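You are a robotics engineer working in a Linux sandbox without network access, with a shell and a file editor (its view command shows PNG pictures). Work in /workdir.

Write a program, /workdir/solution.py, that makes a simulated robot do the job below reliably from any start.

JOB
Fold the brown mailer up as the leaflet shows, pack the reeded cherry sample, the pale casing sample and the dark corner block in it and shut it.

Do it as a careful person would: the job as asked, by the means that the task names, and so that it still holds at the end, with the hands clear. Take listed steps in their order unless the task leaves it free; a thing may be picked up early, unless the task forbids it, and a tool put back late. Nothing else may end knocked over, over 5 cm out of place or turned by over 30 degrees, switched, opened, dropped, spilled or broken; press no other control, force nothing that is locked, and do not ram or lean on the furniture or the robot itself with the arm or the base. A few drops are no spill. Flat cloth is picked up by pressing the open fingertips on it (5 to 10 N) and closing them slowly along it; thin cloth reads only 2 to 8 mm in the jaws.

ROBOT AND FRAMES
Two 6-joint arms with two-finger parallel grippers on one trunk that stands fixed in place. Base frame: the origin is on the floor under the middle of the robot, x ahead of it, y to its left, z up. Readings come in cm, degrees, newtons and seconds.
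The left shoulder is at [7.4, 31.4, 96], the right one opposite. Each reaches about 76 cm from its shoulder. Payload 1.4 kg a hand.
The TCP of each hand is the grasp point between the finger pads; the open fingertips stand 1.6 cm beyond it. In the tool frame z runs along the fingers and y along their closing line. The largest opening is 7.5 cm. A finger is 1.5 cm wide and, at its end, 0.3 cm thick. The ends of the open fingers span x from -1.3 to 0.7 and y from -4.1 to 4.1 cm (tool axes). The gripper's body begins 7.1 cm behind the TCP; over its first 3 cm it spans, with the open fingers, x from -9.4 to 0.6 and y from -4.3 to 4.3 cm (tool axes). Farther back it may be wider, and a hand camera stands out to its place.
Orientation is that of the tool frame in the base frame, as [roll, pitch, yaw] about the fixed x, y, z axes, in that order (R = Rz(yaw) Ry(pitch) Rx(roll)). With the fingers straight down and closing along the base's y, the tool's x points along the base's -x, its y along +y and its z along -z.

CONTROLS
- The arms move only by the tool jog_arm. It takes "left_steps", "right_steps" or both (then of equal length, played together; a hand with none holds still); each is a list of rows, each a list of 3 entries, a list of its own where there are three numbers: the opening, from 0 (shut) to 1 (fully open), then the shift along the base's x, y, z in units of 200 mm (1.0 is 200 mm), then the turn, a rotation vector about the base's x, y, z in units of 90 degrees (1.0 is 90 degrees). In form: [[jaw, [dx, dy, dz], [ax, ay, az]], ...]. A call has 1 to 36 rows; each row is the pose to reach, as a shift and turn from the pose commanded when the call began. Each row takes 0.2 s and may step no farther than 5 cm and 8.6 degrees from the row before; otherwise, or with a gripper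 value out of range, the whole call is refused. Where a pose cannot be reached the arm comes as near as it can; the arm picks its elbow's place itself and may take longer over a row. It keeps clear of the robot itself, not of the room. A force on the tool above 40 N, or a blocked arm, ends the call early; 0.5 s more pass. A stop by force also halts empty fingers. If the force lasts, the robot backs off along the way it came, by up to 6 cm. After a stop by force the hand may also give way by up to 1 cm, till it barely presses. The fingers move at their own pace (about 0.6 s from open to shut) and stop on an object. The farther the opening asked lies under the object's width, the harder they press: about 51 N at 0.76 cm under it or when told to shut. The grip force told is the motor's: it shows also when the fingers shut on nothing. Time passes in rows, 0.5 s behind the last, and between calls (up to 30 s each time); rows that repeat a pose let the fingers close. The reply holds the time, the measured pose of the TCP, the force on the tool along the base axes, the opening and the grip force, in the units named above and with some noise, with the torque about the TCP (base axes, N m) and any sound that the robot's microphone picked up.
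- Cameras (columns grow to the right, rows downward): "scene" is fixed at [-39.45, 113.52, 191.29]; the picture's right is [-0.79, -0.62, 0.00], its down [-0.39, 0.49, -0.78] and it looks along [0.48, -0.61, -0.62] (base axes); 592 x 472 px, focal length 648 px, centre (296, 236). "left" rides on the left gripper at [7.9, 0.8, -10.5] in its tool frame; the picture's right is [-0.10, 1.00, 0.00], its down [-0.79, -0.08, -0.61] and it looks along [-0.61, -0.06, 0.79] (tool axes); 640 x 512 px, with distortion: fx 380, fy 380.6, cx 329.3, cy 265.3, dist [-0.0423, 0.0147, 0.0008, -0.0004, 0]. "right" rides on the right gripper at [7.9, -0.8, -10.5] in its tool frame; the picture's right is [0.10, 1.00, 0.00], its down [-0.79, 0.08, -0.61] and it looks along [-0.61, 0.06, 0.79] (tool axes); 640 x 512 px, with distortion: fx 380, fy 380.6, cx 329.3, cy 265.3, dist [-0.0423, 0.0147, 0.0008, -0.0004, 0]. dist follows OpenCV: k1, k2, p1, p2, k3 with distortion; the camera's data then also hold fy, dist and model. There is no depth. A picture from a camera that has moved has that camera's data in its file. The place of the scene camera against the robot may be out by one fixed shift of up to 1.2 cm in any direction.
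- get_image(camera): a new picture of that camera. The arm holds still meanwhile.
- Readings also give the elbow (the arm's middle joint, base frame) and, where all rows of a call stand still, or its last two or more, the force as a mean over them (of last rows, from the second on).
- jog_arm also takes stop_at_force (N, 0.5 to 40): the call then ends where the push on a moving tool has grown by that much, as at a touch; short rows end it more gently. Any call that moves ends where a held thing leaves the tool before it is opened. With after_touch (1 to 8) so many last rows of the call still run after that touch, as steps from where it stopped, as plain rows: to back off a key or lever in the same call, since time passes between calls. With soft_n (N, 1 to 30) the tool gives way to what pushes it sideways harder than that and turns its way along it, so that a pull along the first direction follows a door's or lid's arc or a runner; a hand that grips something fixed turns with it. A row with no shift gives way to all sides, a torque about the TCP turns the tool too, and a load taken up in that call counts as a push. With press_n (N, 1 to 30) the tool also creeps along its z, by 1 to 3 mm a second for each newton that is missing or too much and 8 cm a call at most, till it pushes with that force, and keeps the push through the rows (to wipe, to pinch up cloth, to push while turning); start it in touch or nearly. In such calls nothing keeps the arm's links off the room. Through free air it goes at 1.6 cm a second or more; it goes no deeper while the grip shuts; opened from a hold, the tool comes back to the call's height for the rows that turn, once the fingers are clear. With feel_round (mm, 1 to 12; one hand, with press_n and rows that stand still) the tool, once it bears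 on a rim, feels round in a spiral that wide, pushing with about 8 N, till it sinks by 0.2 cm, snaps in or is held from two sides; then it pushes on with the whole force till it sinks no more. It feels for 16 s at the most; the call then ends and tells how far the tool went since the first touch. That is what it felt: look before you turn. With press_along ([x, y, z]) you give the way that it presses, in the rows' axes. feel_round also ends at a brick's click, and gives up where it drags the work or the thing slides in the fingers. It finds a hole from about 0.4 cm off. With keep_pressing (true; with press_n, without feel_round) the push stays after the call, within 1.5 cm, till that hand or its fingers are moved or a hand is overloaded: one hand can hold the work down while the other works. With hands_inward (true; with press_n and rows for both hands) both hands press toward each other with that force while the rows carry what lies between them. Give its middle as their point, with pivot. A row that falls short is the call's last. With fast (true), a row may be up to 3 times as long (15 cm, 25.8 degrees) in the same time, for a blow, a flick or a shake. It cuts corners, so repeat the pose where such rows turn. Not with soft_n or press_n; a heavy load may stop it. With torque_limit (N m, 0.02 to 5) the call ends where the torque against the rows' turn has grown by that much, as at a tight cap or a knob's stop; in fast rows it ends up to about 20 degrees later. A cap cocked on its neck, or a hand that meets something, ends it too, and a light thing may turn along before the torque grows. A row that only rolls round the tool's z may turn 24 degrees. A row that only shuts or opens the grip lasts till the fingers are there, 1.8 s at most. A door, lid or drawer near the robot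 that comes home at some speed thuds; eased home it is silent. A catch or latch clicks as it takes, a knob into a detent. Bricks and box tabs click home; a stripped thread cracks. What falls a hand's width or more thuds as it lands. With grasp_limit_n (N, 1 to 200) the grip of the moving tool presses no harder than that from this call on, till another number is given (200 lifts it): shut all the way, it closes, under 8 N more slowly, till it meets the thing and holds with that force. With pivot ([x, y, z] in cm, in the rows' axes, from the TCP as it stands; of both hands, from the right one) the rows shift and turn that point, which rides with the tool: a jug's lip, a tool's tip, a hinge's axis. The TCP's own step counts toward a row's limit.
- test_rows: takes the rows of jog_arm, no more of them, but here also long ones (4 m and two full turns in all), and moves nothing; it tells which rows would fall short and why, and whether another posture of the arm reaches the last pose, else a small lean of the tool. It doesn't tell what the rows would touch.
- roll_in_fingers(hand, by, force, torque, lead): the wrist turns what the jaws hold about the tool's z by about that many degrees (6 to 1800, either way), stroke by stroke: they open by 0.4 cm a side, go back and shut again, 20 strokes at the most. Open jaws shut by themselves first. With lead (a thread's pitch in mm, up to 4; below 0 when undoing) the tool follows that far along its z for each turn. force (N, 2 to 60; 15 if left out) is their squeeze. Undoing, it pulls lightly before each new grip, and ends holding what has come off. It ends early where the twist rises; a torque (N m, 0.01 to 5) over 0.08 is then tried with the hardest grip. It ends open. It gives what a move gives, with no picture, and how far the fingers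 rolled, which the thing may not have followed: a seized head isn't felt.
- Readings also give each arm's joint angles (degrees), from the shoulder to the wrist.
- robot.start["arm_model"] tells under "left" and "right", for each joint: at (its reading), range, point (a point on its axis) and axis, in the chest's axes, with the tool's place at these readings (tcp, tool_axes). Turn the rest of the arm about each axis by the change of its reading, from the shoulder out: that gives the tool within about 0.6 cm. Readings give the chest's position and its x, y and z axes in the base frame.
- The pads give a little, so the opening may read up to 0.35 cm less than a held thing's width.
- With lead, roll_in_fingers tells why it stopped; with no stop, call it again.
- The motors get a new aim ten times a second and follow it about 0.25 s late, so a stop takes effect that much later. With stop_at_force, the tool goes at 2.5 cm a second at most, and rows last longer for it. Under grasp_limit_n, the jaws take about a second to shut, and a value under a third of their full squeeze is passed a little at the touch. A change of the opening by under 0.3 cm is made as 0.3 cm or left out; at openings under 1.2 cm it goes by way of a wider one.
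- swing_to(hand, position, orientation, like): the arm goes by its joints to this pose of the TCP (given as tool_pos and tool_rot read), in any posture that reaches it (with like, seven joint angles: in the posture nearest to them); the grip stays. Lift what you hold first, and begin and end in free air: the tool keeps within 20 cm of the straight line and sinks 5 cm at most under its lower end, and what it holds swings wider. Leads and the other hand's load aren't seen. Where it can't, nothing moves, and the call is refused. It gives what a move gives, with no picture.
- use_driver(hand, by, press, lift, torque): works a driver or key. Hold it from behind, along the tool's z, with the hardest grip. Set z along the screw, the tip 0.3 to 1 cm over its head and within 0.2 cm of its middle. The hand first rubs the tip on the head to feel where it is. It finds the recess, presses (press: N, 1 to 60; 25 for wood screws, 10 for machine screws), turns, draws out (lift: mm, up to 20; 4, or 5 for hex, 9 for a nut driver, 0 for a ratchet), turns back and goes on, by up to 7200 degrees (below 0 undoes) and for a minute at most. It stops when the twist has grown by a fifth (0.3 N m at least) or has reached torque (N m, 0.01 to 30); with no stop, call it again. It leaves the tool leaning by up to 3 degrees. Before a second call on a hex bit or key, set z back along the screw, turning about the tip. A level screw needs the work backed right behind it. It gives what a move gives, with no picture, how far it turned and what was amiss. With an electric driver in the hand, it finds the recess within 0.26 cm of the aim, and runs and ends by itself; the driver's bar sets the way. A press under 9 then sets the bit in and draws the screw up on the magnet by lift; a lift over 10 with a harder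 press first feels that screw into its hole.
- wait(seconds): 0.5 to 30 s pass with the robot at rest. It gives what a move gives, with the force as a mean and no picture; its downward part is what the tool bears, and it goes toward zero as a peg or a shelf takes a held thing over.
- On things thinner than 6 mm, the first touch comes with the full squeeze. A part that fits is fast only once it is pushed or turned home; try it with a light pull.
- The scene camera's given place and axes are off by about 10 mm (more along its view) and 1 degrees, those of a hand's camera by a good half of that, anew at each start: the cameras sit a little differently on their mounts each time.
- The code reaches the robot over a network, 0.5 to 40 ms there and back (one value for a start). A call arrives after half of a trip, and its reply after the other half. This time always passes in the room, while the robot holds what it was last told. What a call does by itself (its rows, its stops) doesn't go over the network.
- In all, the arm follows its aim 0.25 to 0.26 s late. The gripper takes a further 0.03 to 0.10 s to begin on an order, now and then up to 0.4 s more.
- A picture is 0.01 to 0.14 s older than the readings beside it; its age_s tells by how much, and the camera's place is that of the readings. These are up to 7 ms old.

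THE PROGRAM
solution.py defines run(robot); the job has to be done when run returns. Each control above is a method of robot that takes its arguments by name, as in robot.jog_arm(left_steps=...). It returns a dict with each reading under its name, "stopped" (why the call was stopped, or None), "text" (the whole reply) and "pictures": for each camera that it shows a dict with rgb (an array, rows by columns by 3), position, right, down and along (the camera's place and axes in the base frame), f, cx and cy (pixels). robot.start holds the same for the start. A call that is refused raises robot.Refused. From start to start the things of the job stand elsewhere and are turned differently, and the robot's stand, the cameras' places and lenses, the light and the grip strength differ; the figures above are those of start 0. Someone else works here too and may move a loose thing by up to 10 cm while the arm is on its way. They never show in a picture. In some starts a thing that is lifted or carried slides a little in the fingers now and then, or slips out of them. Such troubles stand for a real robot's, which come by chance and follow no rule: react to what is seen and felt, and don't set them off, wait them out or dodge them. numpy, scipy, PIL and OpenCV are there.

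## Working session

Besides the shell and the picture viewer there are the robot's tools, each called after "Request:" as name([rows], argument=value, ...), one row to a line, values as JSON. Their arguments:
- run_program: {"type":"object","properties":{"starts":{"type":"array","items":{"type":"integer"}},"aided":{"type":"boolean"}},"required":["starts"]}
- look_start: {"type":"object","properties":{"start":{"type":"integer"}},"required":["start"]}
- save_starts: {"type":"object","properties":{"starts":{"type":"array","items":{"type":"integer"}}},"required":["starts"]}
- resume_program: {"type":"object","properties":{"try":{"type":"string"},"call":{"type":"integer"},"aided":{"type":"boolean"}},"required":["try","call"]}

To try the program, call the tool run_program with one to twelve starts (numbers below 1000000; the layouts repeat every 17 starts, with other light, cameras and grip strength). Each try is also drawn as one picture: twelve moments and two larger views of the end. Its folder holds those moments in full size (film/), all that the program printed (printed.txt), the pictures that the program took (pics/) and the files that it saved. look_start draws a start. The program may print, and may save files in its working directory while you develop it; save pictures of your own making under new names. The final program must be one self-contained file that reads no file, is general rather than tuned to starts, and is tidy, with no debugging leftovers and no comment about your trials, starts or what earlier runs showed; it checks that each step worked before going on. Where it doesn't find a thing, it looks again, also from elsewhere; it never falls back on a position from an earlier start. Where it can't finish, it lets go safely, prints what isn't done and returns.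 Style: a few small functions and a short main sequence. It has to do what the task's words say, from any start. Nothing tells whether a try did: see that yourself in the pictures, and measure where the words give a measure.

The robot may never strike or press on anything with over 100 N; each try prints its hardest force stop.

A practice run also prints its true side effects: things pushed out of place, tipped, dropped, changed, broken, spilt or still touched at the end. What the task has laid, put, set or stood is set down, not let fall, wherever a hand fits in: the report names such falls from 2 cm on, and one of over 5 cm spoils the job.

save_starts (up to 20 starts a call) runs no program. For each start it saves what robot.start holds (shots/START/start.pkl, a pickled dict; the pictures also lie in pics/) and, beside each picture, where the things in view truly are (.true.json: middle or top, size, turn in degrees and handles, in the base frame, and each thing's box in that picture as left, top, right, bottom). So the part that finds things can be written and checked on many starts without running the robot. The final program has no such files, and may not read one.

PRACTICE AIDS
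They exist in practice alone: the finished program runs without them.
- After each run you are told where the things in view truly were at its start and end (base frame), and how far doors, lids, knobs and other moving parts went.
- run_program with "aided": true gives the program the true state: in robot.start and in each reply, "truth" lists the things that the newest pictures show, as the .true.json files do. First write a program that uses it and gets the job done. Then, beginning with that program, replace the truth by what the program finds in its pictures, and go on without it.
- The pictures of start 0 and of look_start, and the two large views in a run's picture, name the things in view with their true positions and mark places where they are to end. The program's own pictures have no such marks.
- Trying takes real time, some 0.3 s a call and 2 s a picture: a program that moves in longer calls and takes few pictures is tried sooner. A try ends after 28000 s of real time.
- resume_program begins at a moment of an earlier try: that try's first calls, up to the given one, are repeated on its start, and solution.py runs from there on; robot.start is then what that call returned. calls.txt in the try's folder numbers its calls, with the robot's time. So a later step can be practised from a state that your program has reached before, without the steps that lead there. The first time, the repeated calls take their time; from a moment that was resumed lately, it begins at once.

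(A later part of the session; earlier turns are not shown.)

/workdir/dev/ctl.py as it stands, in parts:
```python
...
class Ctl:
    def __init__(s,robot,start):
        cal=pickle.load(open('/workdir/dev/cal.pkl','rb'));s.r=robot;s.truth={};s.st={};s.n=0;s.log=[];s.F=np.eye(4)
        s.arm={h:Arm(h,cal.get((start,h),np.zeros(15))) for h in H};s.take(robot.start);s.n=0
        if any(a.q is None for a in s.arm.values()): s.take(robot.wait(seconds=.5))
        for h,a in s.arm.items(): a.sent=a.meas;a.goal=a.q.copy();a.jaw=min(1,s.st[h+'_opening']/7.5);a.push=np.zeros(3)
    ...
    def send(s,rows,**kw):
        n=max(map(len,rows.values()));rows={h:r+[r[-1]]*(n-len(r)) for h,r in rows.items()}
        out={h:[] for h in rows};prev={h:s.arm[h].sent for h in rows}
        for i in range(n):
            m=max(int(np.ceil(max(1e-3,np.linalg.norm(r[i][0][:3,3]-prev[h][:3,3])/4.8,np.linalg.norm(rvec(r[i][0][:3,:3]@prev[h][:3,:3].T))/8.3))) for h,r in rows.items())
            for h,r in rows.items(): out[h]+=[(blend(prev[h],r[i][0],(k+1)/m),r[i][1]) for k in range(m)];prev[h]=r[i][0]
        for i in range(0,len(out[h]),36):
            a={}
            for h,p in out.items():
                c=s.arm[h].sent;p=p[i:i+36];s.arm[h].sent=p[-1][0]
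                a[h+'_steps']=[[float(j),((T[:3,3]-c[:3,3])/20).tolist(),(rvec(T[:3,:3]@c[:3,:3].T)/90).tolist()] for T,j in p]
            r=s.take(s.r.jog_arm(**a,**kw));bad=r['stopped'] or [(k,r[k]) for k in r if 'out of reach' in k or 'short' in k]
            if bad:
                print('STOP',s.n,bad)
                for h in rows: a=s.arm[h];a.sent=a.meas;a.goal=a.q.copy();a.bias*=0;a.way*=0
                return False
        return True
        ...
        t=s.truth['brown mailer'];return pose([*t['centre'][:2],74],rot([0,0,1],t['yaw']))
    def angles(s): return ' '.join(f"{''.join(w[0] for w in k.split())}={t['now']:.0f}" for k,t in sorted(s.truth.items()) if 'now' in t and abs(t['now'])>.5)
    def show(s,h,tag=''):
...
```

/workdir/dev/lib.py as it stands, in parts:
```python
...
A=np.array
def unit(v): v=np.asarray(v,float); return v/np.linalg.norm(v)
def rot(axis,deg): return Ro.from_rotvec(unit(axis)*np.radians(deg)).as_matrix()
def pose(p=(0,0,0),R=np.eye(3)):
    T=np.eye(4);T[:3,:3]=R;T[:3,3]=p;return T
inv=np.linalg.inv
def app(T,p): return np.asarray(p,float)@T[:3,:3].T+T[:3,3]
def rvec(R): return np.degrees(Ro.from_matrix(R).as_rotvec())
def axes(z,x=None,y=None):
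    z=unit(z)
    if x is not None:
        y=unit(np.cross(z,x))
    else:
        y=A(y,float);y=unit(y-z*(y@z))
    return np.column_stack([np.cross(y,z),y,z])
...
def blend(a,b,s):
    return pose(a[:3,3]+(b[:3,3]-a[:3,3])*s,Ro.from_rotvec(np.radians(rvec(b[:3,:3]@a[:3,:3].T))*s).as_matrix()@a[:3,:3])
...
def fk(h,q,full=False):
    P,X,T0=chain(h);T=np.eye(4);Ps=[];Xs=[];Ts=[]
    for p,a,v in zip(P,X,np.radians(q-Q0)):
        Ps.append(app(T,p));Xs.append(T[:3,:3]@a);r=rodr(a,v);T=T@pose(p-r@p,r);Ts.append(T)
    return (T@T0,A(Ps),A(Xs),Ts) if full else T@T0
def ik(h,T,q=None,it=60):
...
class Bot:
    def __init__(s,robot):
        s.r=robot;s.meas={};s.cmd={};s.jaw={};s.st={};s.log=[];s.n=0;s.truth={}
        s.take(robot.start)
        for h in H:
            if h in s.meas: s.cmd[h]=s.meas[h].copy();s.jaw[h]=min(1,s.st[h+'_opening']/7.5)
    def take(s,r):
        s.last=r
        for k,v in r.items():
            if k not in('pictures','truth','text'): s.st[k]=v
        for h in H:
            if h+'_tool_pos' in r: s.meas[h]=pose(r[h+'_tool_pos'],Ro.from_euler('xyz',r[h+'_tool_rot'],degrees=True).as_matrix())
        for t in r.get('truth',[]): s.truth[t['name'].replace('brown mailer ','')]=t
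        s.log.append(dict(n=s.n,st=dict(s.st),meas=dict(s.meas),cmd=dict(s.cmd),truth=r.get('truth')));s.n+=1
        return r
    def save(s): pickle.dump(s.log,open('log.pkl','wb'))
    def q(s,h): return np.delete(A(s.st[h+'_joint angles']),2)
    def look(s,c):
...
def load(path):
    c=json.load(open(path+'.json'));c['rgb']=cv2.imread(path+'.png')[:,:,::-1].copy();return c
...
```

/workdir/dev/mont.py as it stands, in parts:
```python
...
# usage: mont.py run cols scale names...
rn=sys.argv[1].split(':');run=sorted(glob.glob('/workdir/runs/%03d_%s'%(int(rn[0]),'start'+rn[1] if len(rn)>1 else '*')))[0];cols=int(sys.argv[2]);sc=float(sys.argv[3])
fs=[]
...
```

```bash
cd /workdir
cat > dev/c2.py <<'E'
from lib import *
from collections import namedtuple
TIP=pose([0,0,1.6]);W=A([.2,.75,.45,.35,.35,.35]);KP=A([80,80,80,10,10,10.])
Way=namedtuple('Way','T point push jaw')
SIGN={'left':1,'right':-1};OTHER={'left':'right','right':'left'}
class Trouble(Exception): pass
def tool(tilt=0,lean=0,spin=0,yaw=0):
    """right-hand sense: top tilted outward, leaned toward the robot, camera spun from the robot's side toward the middle"""
    return rot([0,1,0],tilt)@rot([0,0,1],yaw)@rot([1,0,0],lean)@rot([0,0,1],-spin)@axes([0,0,-1],x=[0,-1,0])
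def pad(jaw,x=0): return A([x,-3.75*jaw,0])
class Side:
    def __init__(s,h,box):
        s.h=h;k=round((np.degrees(np.arctan2(box[1,0],box[0,0]))+90)/90);R=box[:3,:3]@rot([0,0,1],-90*k)
        s.m=np.diag([1,-SIGN[h],1,1.]);s.M=pose(box[:3,3],R@np.diag([-SIGN[h],1,1]))
    def __call__(s,p,R,push=(0,0,0),jaw=0,point=(0,0,0)):
        return Way(s.M@pose(p,R)@s.m,s.m[:3,:3]@point,s.M[:3,:3]@push,jaw)
    def of(s,T,point=(0,0,0)): return app(inv(s.M)@T@s.m,point)
class Arm:
    def __init__(s,h,cal):
        s.h=h;s.cal=cal;s.bias=np.zeros(6);s.way=np.zeros(6);s.q=None;s.push=np.zeros(3);s.point=np.zeros(3)
    def tip(s,q=None): return pose(s.cal[12:])@fk(s.h,(s.q if q is None else q)+s.cal[:6])@TIP
    def solve(s,T,q=None):
        q,e=ik(s.h,pose(-s.cal[12:])@T@inv(TIP),None if q is None else q+s.cal[:6]);return q-s.cal[:6],e
    def row(s,q,d):
        s.way=np.where(np.abs(d)>.04,np.sign(d),s.way);T,P,X,_=fk(s.h,q,True)
        give=np.degrees(np.cross(X,app(T@TIP,s.point)-P)@s.push/100/KP)
        return fk(s.h,q+s.bias+s.way*W+give),s.jaw
    def plan(s,ways,step,turn):
        rows=[];qp=s.q
        for w in ways:
            a=s.tip(s.goal)@pose(w.point);f,j=s.push,s.jaw;s.point=w.point
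            n=int(max(1,np.ceil(np.linalg.norm(w.T[:3,3]-a[:3,3])/step),np.ceil(np.linalg.norm(rvec(w.T[:3,:3]@a[:3,:3].T))/turn),np.ceil(np.linalg.norm(w.push-f)/3)))
            for t in np.arange(1,n+1)/n:
                q,e=s.solve(blend(a,w.T,t)@pose(-w.point),s.goal)
                if e>.1: raise Trouble(f'{s.h} out of reach {q} {w.T[:3,3]}')
                s.push=f+(w.push-f)*t;s.jaw=j+(w.jaw-j)*t;rows.append(s.row(q,q-qp));s.goal=qp=q
        return rows
    def miss(s): return s.tip()[:3,3]-s.tip(s.goal)[:3,3]
class Ctl:
    def __init__(s,robot,start=None,resume=None):
        s.r=robot;s.truth={};s.st={};s.n=0;s.log=[]
        if resume:
            s.arm,s.n,s.st,s.keep=pickle.load(open('/workdir/runs/'+resume+'.pkl','rb'));s.n-=1;s.take(robot.start);return
        cal=pickle.load(open('/workdir/dev/cal.pkl','rb'));s.keep={}
        s.arm={h:Arm(h,cal.get((start,h),np.zeros(15))) for h in H};s.take(robot.start);s.n=0
        for h,a in s.arm.items(): a.sent=a.meas;a.goal=a.q.copy();a.jaw=min(1,s.st[h+'_opening']/7.5)
    def check(s,name):
        s.look('scene');pickle.dump((s.arm,s.n,s.st,s.keep),open(name+'.pkl','wb'));print('CHECK',name,s.n,s.angles(),s.where())
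    def take(s,r):
        s.n+=1
        for k,v in r.items():
            if k not in('pictures','truth','text'): s.st[k]=v
        for h,a in s.arm.items():
            if h+'_tool_pos' in r:
                a.meas=pose(r[h+'_tool_pos'],Ro.from_euler('xyz',r[h+'_tool_rot'],degrees=True).as_matrix())
                a.q=ik(h,a.meas,np.delete(A(r[h+'_joint angles']),2))[0]
        s.fresh={t['name'].replace('brown mailer ',''):t for t in r.get('truth',[])};s.truth.update(s.fresh)
        s.log.append(dict(n=s.n,q={h:a.q for h,a in s.arm.items()},truth=r.get('truth'),st=dict(s.st)))
        return r
    def save(s): pickle.dump(s.log,open('log.pkl','wb'))
    def look(s,c): return s.take(s.r.get_image(camera=c))['pictures'][c]
    def wait(s,t): s.take(s.r.wait(seconds=t))
    def send(s,rows,**kw):
        n=max(map(len,rows.values()));rows={h:r+[r[-1]]*(n-len(r)) for h,r in rows.items()}
        out={h:[] for h in rows};prev={h:s.arm[h].sent for h in rows}
        for i in range(n):
            m=max(int(np.ceil(max(1e-3,np.linalg.norm(r[i][0][:3,3]-prev[h][:3,3])/4.8,np.linalg.norm(rvec(r[i][0][:3,:3]@prev[h][:3,:3].T))/8.3))) for h,r in rows.items())
            for h,r in rows.items(): out[h]+=[(blend(prev[h],r[i][0],(k+1)/m),r[i][1]) for k in range(m)];prev[h]=r[i][0]
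        for i in range(0,len(out[h]),36):
            a={}
            for h,p in out.items():
                c=s.arm[h].sent;p=p[i:i+36];s.arm[h].sent=p[-1][0]
                a[h+'_steps']=[[float(np.clip(j,0,1)),((T[:3,3]-c[:3,3])/20).tolist(),(rvec(T[:3,:3]@c[:3,:3].T)/90).tolist()] for T,j in p]
            r=s.take(s.r.jog_arm(**a,**kw));bad=r['stopped'] or [(k,r[k]) for k in r if 'out of reach' in k or 'short' in k]
            if bad: raise Trouble(f'call {s.n}: {bad}')
    def move(s,paths,step=2.5,turn=7,tol=None,tries=4,**kw):
        s.send({h:s.arm[h].plan(w,step,turn) for h,w in paths.items()},**kw)
        if tol: s.settle(list(paths),tol,tries)
    def go(s,h,*ways,**kw): s.move({h:ways},**kw)
    def settle(s,hs,tol,tries=4):
        for i in range(tries):
            rows={}
            for h in hs:
                a=s.arm[h];e=a.goal-a.q
                if np.linalg.norm(a.miss())>tol:
                    e=np.where(np.abs(e)>A([.04,.04,.06,.1,.12,.3]),e,0);d=e*np.where(np.sign(e)==a.way,.6,.1);rows[h]=[]
                    for k in range(2): a.bias=np.clip(a.bias+d/2,-8,8);rows[h].append(a.row(a.goal,e))
            if not rows: return
            s.send(rows)
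    def box(s):
        t=s.truth['brown mailer'];return pose([*t['centre'][:2],74],rot([0,0,1],t['yaw']))
    def now(s,k): return s.truth[k]['now']
    def where(s): t=s.truth['brown mailer'];return f"box{t['centre']} y{t['yaw']:.0f} t{t['tilt']}"+('' if 'brown mailer' in s.fresh else ' STALE')
    def angles(s): return ' '.join(f"{''.join(w[0] for w in k.split())}={t['now']:.0f}" for k,t in sorted(s.fresh.items()) if 'now' in t and abs(t['now'])>1.5)
    def show(s,S,tag=''):
        a=s.arm[S.h];R=S.M[:3,:3].T;np.set_printoptions(precision=1)
        print(f'#{s.n}',tag,S.h[0],np.round(S.of(a.tip()@pose(a.point)),1),'e',np.round(R@a.miss(),1),'F',np.round(R@s.st[S.h+'_force']).astype(int),s.angles(),s.where())
def yaw_of(T): return np.degrees(np.arctan2(T[1,0],T[0,0]))
def wrap(a): return (a+180)%360-180
E
cat > dev/steps.py <<'E'
from c2 import *
cosd=lambda a:np.cos(np.radians(a));sind=lambda a:np.sin(np.radians(a))
def reaching(h,p,least=15):
    d=A(p[:2])-[6,30*SIGN[h]];lean=np.clip((np.linalg.norm(d)-42)*2,least,38);u=A([*unit(d),0])
    return axes(u*sind(lean)-A([0,0,cosd(lean)]),x=-u)
def poke(h,p,z,push=(0,0,0),R=None): return Way(pose([p[0],p[1],74+z],reaching(h,p) if R is None else R),np.zeros(3),A(push,float),0)
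def drag(b,goal,N=5):
    for i in range(8):
        box=b.box();turn=wrap(yaw_of(goal)-yaw_of(box));print('drag',b.where())
        if abs(turn)<4 and np.linalg.norm(box[:2,3]-goal[:2,3])<1.5: return
        turn=turn/np.ceil(abs(turn)/62+1e-6);c=app(box,[0,3,0]);shift=app(goal,[0,3,0])-c
        spot=lambda h,t:c+shift*t+rot([0,0,1],turn*(t-.5))@[0,9*SIGN[h],0]
        b.move({h:[poke(h,spot(h,0),6),poke(h,spot(h,0),1.2)] for h in H})
        b.move({h:[poke(h,spot(h,0),.1,[0,0,-N])] for h in H},step=.4)
        ts=np.linspace(0,1,12)[1:]
        b.move({h:[poke(h,spot(h,t),.1,.35*N*unit(spot(h,t)-spot(h,t-.01))-[0,0,N]) for t in ts] for h in H},step=1.5)
        b.move({h:[poke(h,spot(h,1),.1,[0,0,-N]),poke(h,spot(h,1),1),poke(h,spot(h,1),6)] for h in H})
def hold(b,S,out,away,tilt,N=15):
    R=tool(tilt);b.arm[S.h].bias*=0
    b.go(S.h,S([out+4*sind(tilt),away,8],R),S([out,away,1.2],R))
    b.go(S.h,S([out,away,.1],R,[0,0,-2]),S([out,away,.1],R,[0,0,-N]),step=.4)
def unhold(b,S,out,away,tilt):
    R=tool(tilt);b.go(S.h,S([out,away,.3],R),S([out+3,away,5],R),S([out+12,away,14],R))
JAW=.6
def get_under(b,S,edge,away,length,f):
    P=lambda x,z,tilt=7,lean=-6,yaw=14,f=0,fz=0:S([edge+x,away,z],tool(tilt,lean,0,yaw),[-f,0,fz],JAW,pad(JAW,-.54))
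    back=lambda z:np.sqrt(length**2-z*z)-length
    h=S.h;a=b.arm[h];a.bias*=0
    b.go(h,P(2.5,6),P(1,1))
    b.go(h,P(1,-.4,fz=-.5),step=.3);z=S.of(a.tip()@pose(a.point))[2]
    b.go(h,P(0,z-.25,f=f,fz=-.5),step=.2);b.show(S,'pre')
    b.go(h,P(back(1),1,f=f),P(back(2.2),2.2,f=f),step=.3);b.show(S,'lift')
    b.go(h,P(back(2.2),2.2,7,33,f=f),P(back(2.2),2.2,25,33,-8,f=f),P(back(3.3)-.2,3.3,55,33,-8,f=f*.8),turn=4);b.show(S,'screw')
    b.go(h,P(back(3.3)-2.2,2.2,55,0,0,f=1),step=.5);b.show(S,'in')
def crease(S,hinge,away,r,a,tilt,K,jaw=0,down=.3):
    u=A([cosd(a),0,sind(a)]);n=A([-sind(a),0,cosd(a)]);F=K*(.4*a+6)/r
    return S(A([hinge,away,.15])+r*u-.15*n,tool(tilt),F*(n-down*u),jaw,pad(jaw))
def front_wall(b):
    box=b.box();L,R=Side('left',box),Side('right',box)
    b.go('left',L([18,3,14],tool(7),jaw=JAW));hold(b,R,2.5,3,45,18);b.look('left')
    get_under(b,L,11.95,3.5,6.3,6)
    if b.now('front wall')<15: return False
    C=lambda a,tilt,down=.3:crease(L,5.65,3.5,4.5,a,tilt,K,JAW,down);K=1.
    for a,tilt in((45,55),(65,48),(90,35),(115,25)):
        b.go('left',C(a,tilt),step=.5);b.show(L,a)
    b.go('left',C(122,22,.8),step=.5);b.show(L,122)
    unhold(b,R,2.5,3,45);b.show(L,'alone')
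    for a,tilt,d in((135,15,.7),(150,8,.45),(157,5,.35)):
        b.go('left',C(a,tilt,d),step=.5);b.show(L,a)
    b.settle(['left'],.15);b.wait(3);b.show(L,'held');b.look('left')
    K=0;b.go('left',C(140,10),C(115,15),C(90,15),C(75,15),L([8,3.5,12],tool(15),jaw=JAW),step=.7);b.show(L,'free')
    return True
E
cat > solution.py <<'E'
import sys; sys.path.insert(0,'/workdir/dev')
from steps import *
def run(robot):
    b=Ctl(robot,16)
    try:
        drag(b,pose([41,1,74],rot([0,0,1],180)));b.check('o1')
        front_wall(b);b.check('front')
    except Trouble as e: print('TROUBLE',e)
    b.save()
E
```

```text
(no output)
```

Request:
run_program(starts=[16], aided=true)

```text
start 16: the program ran to its end; ended at 81 s after 44 calls; force stops 0; side effects: sample box is still touched; picture: runs/018_start16/film.png
truly, at the start (base frame, cm): brown mailer middle [41.6, -4.5, 74.1], turned -86.0 degrees; reeded cherry sample middle [33.2, 26.8, 74.9], turned 104.0 degrees; brown mailer inside top [42.0, -4.5, 74.3], turned -86.0 degrees; pale casing sample middle [57.8, 17.8, 74.9], turned -105.0 degrees; dark corner block middle [48.6, -40.5, 74.9], turned -137.0 degrees; brown mailer right front ear middle [33.8, -17.1, 74.1], turned to -0.0 degrees (shut 90.0, open 0.0); brown mailer right outer wall middle [42.5, -17.5, 74.1], turned to -0.0 degrees (shut 90.0, open 0.0); brown mailer right wall top middle [42.8, -20.9, 74.1], turned to 0.0 degrees (shut 90.0, open 0.0); brown mailer right inner wall middle [43.1, -24.4, 74.1], turned to 0.0 degrees (shut 90.0, open 0.0); brown mailer front wall middle [32.8, -5.2, 74.1], turned to 0.0 degrees (shut 90.0, open 0.0); brown mailer right back ear middle [51.1, -15.8, 74.1], turned to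 0.0 degrees (shut 90.0, open 0.0); brown mailer left front ear middle [32.0, 6.8, 74.1], turned to -0.0 degrees (shut 90.0, open 0.0); brown mailer left inner wall middle [40.1, 15.4, 74.1], turned to 0.0 degrees (shut 90.0, open 0.0); brown mailer left wall top middle [40.3, 11.9, 74.1], turned to 0.0 degrees (shut 90.0, open 0.0); brown mailer left outer wall middle [40.6, 8.5, 74.1], turned to -0.0 degrees (shut 90.0, open 0.0); brown mailer back wall middle [50.4, -3.8, 74.1], turned to -0.0 degrees (shut 90.0, open 0.0)
truly, at the end (base frame, cm): brown mailer middle [41.1, 0.5, 74.1], turned -165.0 degrees; reeded cherry sample middle [33.2, 26.8, 74.9], turned 104.0 degrees; brown mailer inside top [41.2, 0.1, 74.3], turned -165.0 degrees; pale casing sample middle [62.1, 17.9, 74.9], turned -75.0 degrees; dark corner block middle [48.6, -40.5, 74.9], turned -137.0 degrees; brown mailer back wall middle [43.3, -8.1, 74.1], turned to 0.0 degrees (shut 90.0, open 0.0); brown mailer front wall middle [38.8, 9.0, 74.2], turned to 0.3 degrees (shut 90.0, open 0.0); brown mailer left back ear middle [54.9, -4.8, 74.2], turned to 0.3 degrees (shut 90.0, open 0.0); brown mailer left front ear middle [50.5, 11.9, 74.2], turned to 0.1 degrees (shut 90.0, open 0.0); brown mailer left outer wall middle [53.6, 3.8, 74.1], turned to 0.0 degrees (shut 90.0, open 0.0); brown mailer lid middle [45.5, -16.4, 74.2], turned to -0.0 degrees (shut 90.0, open 0.0); brown mailer left wall top middle [57.0, 4.7, 74.2], turned to 0.0 degrees (shut 90.0, open 0.0); brown mailer right back ear middle [31.7, -11.0, 74.2], turned to 0.3 degrees (shut 90.0, open 0.0); brown mailer right front ear middle [27.3, 5.8, 74.2], turned to 0.1 degrees (shut 90.0, open 0.0); brown mailer left lid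 wing middle [56.2, -13.6, 74.2], turned to 0.2 degrees (shut 90.0, open 0.0); brown mailer right outer wall middle [28.5, -2.9, 74.2], turned to 0.0 degrees (shut 90.0, open 0.0)
truly, parts that move: brown mailer right front ear turns from 90 (shut) to 0 (open) degrees: -0 at the start, -0 to 0.1 on the way, 0.1 at the end; brown mailer right outer wall turns from 90 (shut) to 0 (open) degrees: -0 at the start, -0 to 0.1 on the way, 0 at the end; brown mailer right wall top turns from 90 (shut) to 0 (open) degrees: 0 at the start, 0 to 0 on the way, -0 at the end; brown mailer right inner wall turns from 90 (shut) to 0 (open) degrees: 0 at the start, 0 to 0 on the way, -0 at the end; brown mailer front wall turns from 90 (shut) to 0 (open) degrees: 0 at the start, 0 to 0.3 on the way, 0.3 at the end; brown mailer right back ear turns from 90 (shut) to 0 (open) degrees: 0 at the start, 0 to 0.3 on the way, 0.3 at the end; brown mailer left front ear turns from 90 (shut) to 0 (open) degrees: -0 at the start, -0 to 0.1 on the way, 0.1 at the end; brown mailer left inner wall turns from 90 (shut) to 0 (open) degrees: 0 at the start, 0 to 0 on the way, 0 at the end
drag box[41.6, -4.5, 74.1] y-86 t0
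drag box[40.0, -2.9, 74.1] y-105 t0
drag box[39.9, -1.6, 74.1] y-117 t0
drag box[39.8, -1.0, 74.1] y-126 t0
drag box[40.6, -0.5, 74.2] y-143 t0
drag box[40.9, -0.1, 74.1] y-153 t0
drag box[41.1, 0.2, 74.2] y-160 t0
drag box[41.1, 0.4, 74.2] y-164 t0
CHECK o1 33  box[41.1, 0.5, 74.2] y-165 t0
#40 pre l [11.6  3.4 -0.3] e [-0.4 -0.   0.3] F [ 9 -4  4]  box[41.1, 0.5, 74.1] y-165 t0
#41 lift l [8.1 4.3 2.7] e [-3.4  0.8  0.7] F [ 1  0 -2]  box[41.1, 0.5, 74.1] y-165 t0
#42 screw l [9.2 3.1 4.5] e [-1.5 -0.5  1.3] F [-1  0  4]  box[41.1, 0.5, 74.1] y-165 t0
#43 in l [8.5 3.5 2.3] e [-0.3  0.   0.1] F [ 0 -4  2]  box[41.1, 0.5, 74.1] y-165 t0
CHECK front 44  box[41.1, 0.5, 74.1] y-165 t0
```

```bash
cd /workdir; echo ------; cat dev/lib.py; echo ------; cat dev/c2.py
```

```text
------
import numpy as np, cv2, pickle, json
from scipy.spatial.transform import Rotation as Ro
np.set_printoptions(precision=2,suppress=True,linewidth=200)
A=np.array
def unit(v): v=np.asarray(v,float); return v/np.linalg.norm(v)
def rot(axis,deg): return Ro.from_rotvec(unit(axis)*np.radians(deg)).as_matrix()
def pose(p=(0,0,0),R=np.eye(3)):
    T=np.eye(4);T[:3,:3]=R;T[:3,3]=p;return T
inv=np.linalg.inv
def app(T,p): return np.asarray(p,float)@T[:3,:3].T+T[:3,3]
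def rvec(R): return np.degrees(Ro.from_matrix(R).as_rotvec())
def axes(z,x=None,y=None):
    z=unit(z)
    if x is not None:
        y=unit(np.cross(z,x))
    else:
        y=A(y,float);y=unit(y-z*(y@z))
    return np.column_stack([np.cross(y,z),y,z])
DOWN=axes([0,0,-1],y=[0,1,0])
def blend(a,b,s):
    return pose(a[:3,3]+(b[:3,3]-a[:3,3])*s,Ro.from_rotvec(np.radians(rvec(b[:3,:3]@a[:3,:3].T))*s).as_matrix()@a[:3,:3])
# kinematics (base frame) at q=[0,0,90,0,90,0]
Q0=A([0,0,90,0,90,0.])
LO=A([-148,-88,2,-88,2,-118.]);HI=A([173,118,175,88,178,118.])
def chain(h):
    s=1 if h=='left' else -1
    P=A([[6,30*s,91.91],[8,30*s,96],[8,30*s,122.4],[32.5,30*s,128.4],[39.9,30*s,132.35],[43.43,30*s,128.4]])
    X=A([[0,0,-s],[0,1,0],[0,1,0],[0,1,0],[0,0,s],[-s,0,0]],float)
    return P,X,pose([56.53,30*s,124.0],A([[0,0,1],[0,1,0],[-1,0,0.]]))
def rodr(a,t):
    K=A([[0,-a[2],a[1]],[a[2],0,-a[0]],[-a[1],a[0],0]]);return np.eye(3)+np.sin(t)*K+(1-np.cos(t))*K@K
def fk(h,q,full=False):
    P,X,T0=chain(h);T=np.eye(4);Ps=[];Xs=[];Ts=[]
    for p,a,v in zip(P,X,np.radians(q-Q0)):
        Ps.append(app(T,p));Xs.append(T[:3,:3]@a);r=rodr(a,v);T=T@pose(p-r@p,r);Ts.append(T)
    return (T@T0,A(Ps),A(Xs),Ts) if full else T@T0
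def ik(h,T,q=None,it=60):
    s=1 if h=='left' else -1
    if q is None:
        az=np.degrees(np.arctan2(T[1,3]-30*s,T[0,3]-6));q=A([-s*az,40,90,45,90,0.])
    q=A(q,float)
    for i in range(it):
        C,P,X,_=fk(h,q,True);e=np.r_[T[:3,3]-C[:3,3],20*np.radians(rvec(T[:3,:3]@C[:3,:3].T))]
        if np.abs(e).max()<.01: break
        J=np.vstack([np.cross(X,C[:3,3]-P).T,20*X.T]);d=np.degrees(J.T@np.linalg.solve(J@J.T+.5*np.eye(6),e))
        q=np.clip(q+d*min(1,25/np.abs(d).max()),LO,HI)
    return q,np.linalg.norm(e)
H=('left','right')
class Bot:
    def __init__(s,robot):
        s.r=robot;s.meas={};s.cmd={};s.jaw={};s.st={};s.log=[];s.n=0;s.truth={}
        s.take(robot.start)
        for h in H:
            if h in s.meas: s.cmd[h]=s.meas[h].copy();s.jaw[h]=min(1,s.st[h+'_opening']/7.5)
    def take(s,r):
        s.last=r
        for k,v in r.items():
            if k not in('pictures','truth','text'): s.st[k]=v
        for h in H:
            if h+'_tool_pos' in r: s.meas[h]=pose(r[h+'_tool_pos'],Ro.from_euler('xyz',r[h+'_tool_rot'],degrees=True).as_matrix())
        for t in r.get('truth',[]): s.truth[t['name'].replace('brown mailer ','')]=t
        s.log.append(dict(n=s.n,st=dict(s.st),meas=dict(s.meas),cmd=dict(s.cmd),truth=r.get('truth')));s.n+=1
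        return r
    def save(s): pickle.dump(s.log,open('log.pkl','wb'))
    def q(s,h): return np.delete(A(s.st[h+'_joint angles']),2)
    def look(s,c):
        r=s.take(s.r.get_image(camera=c));return r['pictures'][c]
    def play(s,paths,**kw):
        n=max(len(p) for p in paths.values())
        paths={h:list(p)+[p[-1]]*(n-len(p)) for h,p in paths.items()}
        for i in range(0,n,36):
            a={}
            for h,p in paths.items():
                c=s.cmd[h]
                a[h+'_steps']=[[float(j),((T[:3,3]-c[:3,3])/20).tolist(),(rvec(T[:3,:3]@c[:3,:3].T)/90).tolist()] for T,j in p[i:i+36]]
                s.cmd[h],s.jaw[h]=p[i:i+36][-1]
            r=s.take(s.r.jog_arm(**a,**kw))
            if r['stopped']:
                print('STOP',s.n-1,r['stopped'])
                for h in paths: s.cmd[h]=s.meas[h].copy()
                return r
        return r
    def rows(s,h,Ts,jaw=None,step=3,turn=8,hold=0):
        out=[];a=s.cmd[h];j=s.jaw[h] if jaw is None else jaw
        for b in Ts:
            n=int(max(1,np.ceil(np.linalg.norm(b[:3,3]-a[:3,3])/step),np.ceil(np.linalg.norm(rvec(b[:3,:3]@a[:3,:3].T))/turn)))
            out+=[(blend(a,b,(k+1)/n),j) for k in range(n)];a=b
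        return out+[out[-1]]*hold
    def go(s,h,*Ts,jaw=None,step=3,turn=8,hold=0,**kw):
        return s.play({h:s.rows(h,Ts,jaw,step,turn,hold)},**kw)
    def both(s,L,R,jl=None,jr=None,step=3,turn=8,hold=0,**kw):
        return s.play({'left':s.rows('left',L,jl,step,turn,hold),'right':s.rows('right',R,jr,step,turn,hold)},**kw)
    def grip(s,h,j,**kw): return s.play({h:[(s.cmd[h],j)]*2},**kw)
    def show(s,h,tag=''):
        d=s.meas[h][:3,3]-s.cmd[h][:3,3]
        print(f'#{s.n-1}',tag,h,'pos',s.meas[h][:3,3],'err',d,rvec(s.meas[h][:3,:3]@s.cmd[h][:3,:3].T),'F',s.st[h+'_force'],'open',s.st[h+'_opening'])
    def box(s):
        t=s.truth['brown mailer'];return pose([*t['centre'][:2],74],rot([0,0,1],t['yaw']))
    def angles(s): return {k:t['now'] for k,t in s.truth.items() if 'now' in t and abs(t['now'])>.5}
def cam_pose(c): return pose(c['position'],np.column_stack([c['right'],c['down'],c['along']]))
def project(c,P,T=None):
    T=cam_pose(c) if T is None else T
    p=app(inv(T),P);x=p[...,0]/p[...,2];y=p[...,1]/p[...,2]
    k1,k2,p1,p2,k3=c.get('dist',[0]*5);r=x*x+y*y;g=1+r*(k1+r*(k2+r*k3))
    return np.stack([c['f']*(x*g+2*p1*x*y+p2*(r+2*x*x))+c['cx'],c.get('fy',c['f'])*(y*g+p1*(r+2*y*y)+2*p2*x*y)+c['cy']],-1)
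def load(path):
    c=json.load(open(path+'.json'));c['rgb']=cv2.imread(path+'.png')[:,:,::-1].copy();return c
CAM={'left':pose([7.93,.79,-10.43],axes([-.609,-.061,.791],y=[-.79,-.08,-.61])),'right':pose([7.9,-.79,-10.58],axes([-.609,.059,.791],y=[-.79,.08,-.61]))}
------
from lib import *
from collections import namedtuple
TIP=pose([0,0,1.6]);W=A([.2,.75,.45,.35,.35,.35]);KP=A([80,80,80,10,10,10.])
Way=namedtuple('Way','T point push jaw')
SIGN={'left':1,'right':-1};OTHER={'left':'right','right':'left'}
class Trouble(Exception): pass
def tool(tilt=0,lean=0,spin=0,yaw=0):
    """right-hand sense: top tilted outward, leaned toward the robot, camera spun from the robot's side toward the middle"""
    return rot([0,1,0],tilt)@rot([0,0,1],yaw)@rot([1,0,0],lean)@rot([0,0,1],-spin)@axes([0,0,-1],x=[0,-1,0])
def pad(jaw,x=0): return A([x,-3.75*jaw,0])
class Side:
    def __init__(s,h,box):
        s.h=h;k=round((np.degrees(np.arctan2(box[1,0],box[0,0]))+90)/90);R=box[:3,:3]@rot([0,0,1],-90*k)
        s.m=np.diag([1,-SIGN[h],1,1.]);s.M=pose(box[:3,3],R@np.diag([-SIGN[h],1,1]))
    def __call__(s,p,R,push=(0,0,0),jaw=0,point=(0,0,0)):
        return Way(s.M@pose(p,R)@s.m,s.m[:3,:3]@point,s.M[:3,:3]@push,jaw)
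    def of(s,T,point=(0,0,0)): return app(inv(s.M)@T@s.m,point)
class Arm:
    def __init__(s,h,cal):
        s.h=h;s.cal=cal;s.bias=np.zeros(6);s.way=np.zeros(6);s.q=None;s.push=np.zeros(3);s.point=np.zeros(3)
    def tip(s,q=None): return pose(s.cal[12:])@fk(s.h,(s.q if q is None else q)+s.cal[:6])@TIP
    def solve(s,T,q=None):
        q,e=ik(s.h,pose(-s.cal[12:])@T@inv(TIP),None if q is None else q+s.cal[:6]);return q-s.cal[:6],e
    def row(s,q,d):
        s.way=np.where(np.abs(d)>.04,np.sign(d),s.way);T,P,X,_=fk(s.h,q,True)
        give=np.degrees(np.cross(X,app(T@TIP,s.point)-P)@s.push/100/KP)
        return fk(s.h,q+s.bias+s.way*W+give),s.jaw
    def plan(s,ways,step,turn):
        rows=[];qp=s.q
        for w in ways:
            a=s.tip(s.goal)@pose(w.point);f,j=s.push,s.jaw;s.point=w.point
            n=int(max(1,np.ceil(np.linalg.norm(w.T[:3,3]-a[:3,3])/step),np.ceil(np.linalg.norm(rvec(w.T[:3,:3]@a[:3,:3].T))/turn),np.ceil(np.linalg.norm(w.push-f)/3)))
            for t in np.arange(1,n+1)/n:
                q,e=s.solve(blend(a,w.T,t)@pose(-w.point),s.goal)
                if e>.1: raise Trouble(f'{s.h} out of reach {q} {w.T[:3,3]}')
                s.push=f+(w.push-f)*t;s.jaw=j+(w.jaw-j)*t;rows.append(s.row(q,q-qp));s.goal=qp=q
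        return rows
    def miss(s): return s.tip()[:3,3]-s.tip(s.goal)[:3,3]
class Ctl:
    def __init__(s,robot,start=None,resume=None):
        s.r=robot;s.truth={};s.st={};s.n=0;s.log=[]
        if resume:
            s.arm,s.n,s.st,s.keep=pickle.load(open('/workdir/runs/'+resume+'.pkl','rb'));s.n-=1;s.take(robot.start);return
        cal=pickle.load(open('/workdir/dev/cal.pkl','rb'));s.keep={}
        s.arm={h:Arm(h,cal.get((start,h),np.zeros(15))) for h in H};s.take(robot.start);s.n=0
        for h,a in s.arm.items(): a.sent=a.meas;a.goal=a.q.copy();a.jaw=min(1,s.st[h+'_opening']/7.5)
    def check(s,name):
        s.look('scene');pickle.dump((s.arm,s.n,s.st,s.keep),open(name+'.pkl','wb'));print('CHECK',name,s.n,s.angles(),s.where())
    def take(s,r):
        s.n+=1
        for k,v in r.items():
            if k not in('pictures','truth','text'): s.st[k]=v
        for h,a in s.arm.items():
            if h+'_tool_pos' in r:
                a.meas=pose(r[h+'_tool_pos'],Ro.from_euler('xyz',r[h+'_tool_rot'],degrees=True).as_matrix())
                a.q=ik(h,a.meas,np.delete(A(r[h+'_joint angles']),2))[0]
        s.fresh={t['name'].replace('brown mailer ',''):t for t in r.get('truth',[])};s.truth.update(s.fresh)
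        s.log.append(dict(n=s.n,q={h:a.q for h,a in s.arm.items()},truth=r.get('truth'),st=dict(s.st)))
        return r
    def save(s): pickle.dump(s.log,open('log.pkl','wb'))
    def look(s,c): return s.take(s.r.get_image(camera=c))['pictures'][c]
    def wait(s,t): s.take(s.r.wait(seconds=t))
    def send(s,rows,**kw):
        n=max(map(len,rows.values()));rows={h:r+[r[-1]]*(n-len(r)) for h,r in rows.items()}
        out={h:[] for h in rows};prev={h:s.arm[h].sent for h in rows}
        for i in range(n):
            m=max(int(np.ceil(max(1e-3,np.linalg.norm(r[i][0][:3,3]-prev[h][:3,3])/4.8,np.linalg.norm(rvec(r[i][0][:3,:3]@prev[h][:3,:3].T))/8.3))) for h,r in rows.items())
            for h,r in rows.items(): out[h]+=[(blend(prev[h],r[i][0],(k+1)/m),r[i][1]) for k in range(m)];prev[h]=r[i][0]
        for i in range(0,len(out[h]),36):
            a={}
            for h,p in out.items():
                c=s.arm[h].sent;p=p[i:i+36];s.arm[h].sent=p[-1][0]
                a[h+'_steps']=[[float(np.clip(j,0,1)),((T[:3,3]-c[:3,3])/20).tolist(),(rvec(T[:3,:3]@c[:3,:3].T)/90).tolist()] for T,j in p]
            r=s.take(s.r.jog_arm(**a,**kw));bad=r['stopped'] or [(k,r[k]) for k in r if 'out of reach' in k or 'short' in k]
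            if bad: raise Trouble(f'call {s.n}: {bad}')
    def move(s,paths,step=2.5,turn=7,tol=None,tries=4,**kw):
        s.send({h:s.arm[h].plan(w,step,turn) for h,w in paths.items()},**kw)
        if tol: s.settle(list(paths),tol,tries)
    def go(s,h,*ways,**kw): s.move({h:ways},**kw)
    def settle(s,hs,tol,tries=4):
        for i in range(tries):
            rows={}
            for h in hs:
                a=s.arm[h];e=a.goal-a.q
                if np.linalg.norm(a.miss())>tol:
                    e=np.where(np.abs(e)>A([.04,.04,.06,.1,.12,.3]),e,0);d=e*np.where(np.sign(e)==a.way,.6,.1);rows[h]=[]
                    for k in range(2): a.bias=np.clip(a.bias+d/2,-8,8);rows[h].append(a.row(a.goal,e))
            if not rows: return
            s.send(rows)
    def box(s):
        t=s.truth['brown mailer'];return pose([*t['centre'][:2],74],rot([0,0,1],t['yaw']))
    def now(s,k): return s.truth[k]['now']
    def where(s): t=s.truth['brown mailer'];return f"box{t['centre']} y{t['yaw']:.0f} t{t['tilt']}"+('' if 'brown mailer' in s.fresh else ' STALE')
    def angles(s): return ' '.join(f"{''.join(w[0] for w in k.split())}={t['now']:.0f}" for k,t in sorted(s.fresh.items()) if 'now' in t and abs(t['now'])>1.5)
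    def show(s,S,tag=''):
        a=s.arm[S.h];R=S.M[:3,:3].T;np.set_printoptions(precision=1)
        print(f'#{s.n}',tag,S.h[0],np.round(S.of(a.tip()@pose(a.point)),1),'e',np.round(R@a.miss(),1),'F',np.round(R@s.st[S.h+'_force']).astype(int),s.angles(),s.where())
def yaw_of(T): return np.degrees(np.arctan2(T[1,0],T[0,0]))
def wrap(a): return (a+180)%360-180
```

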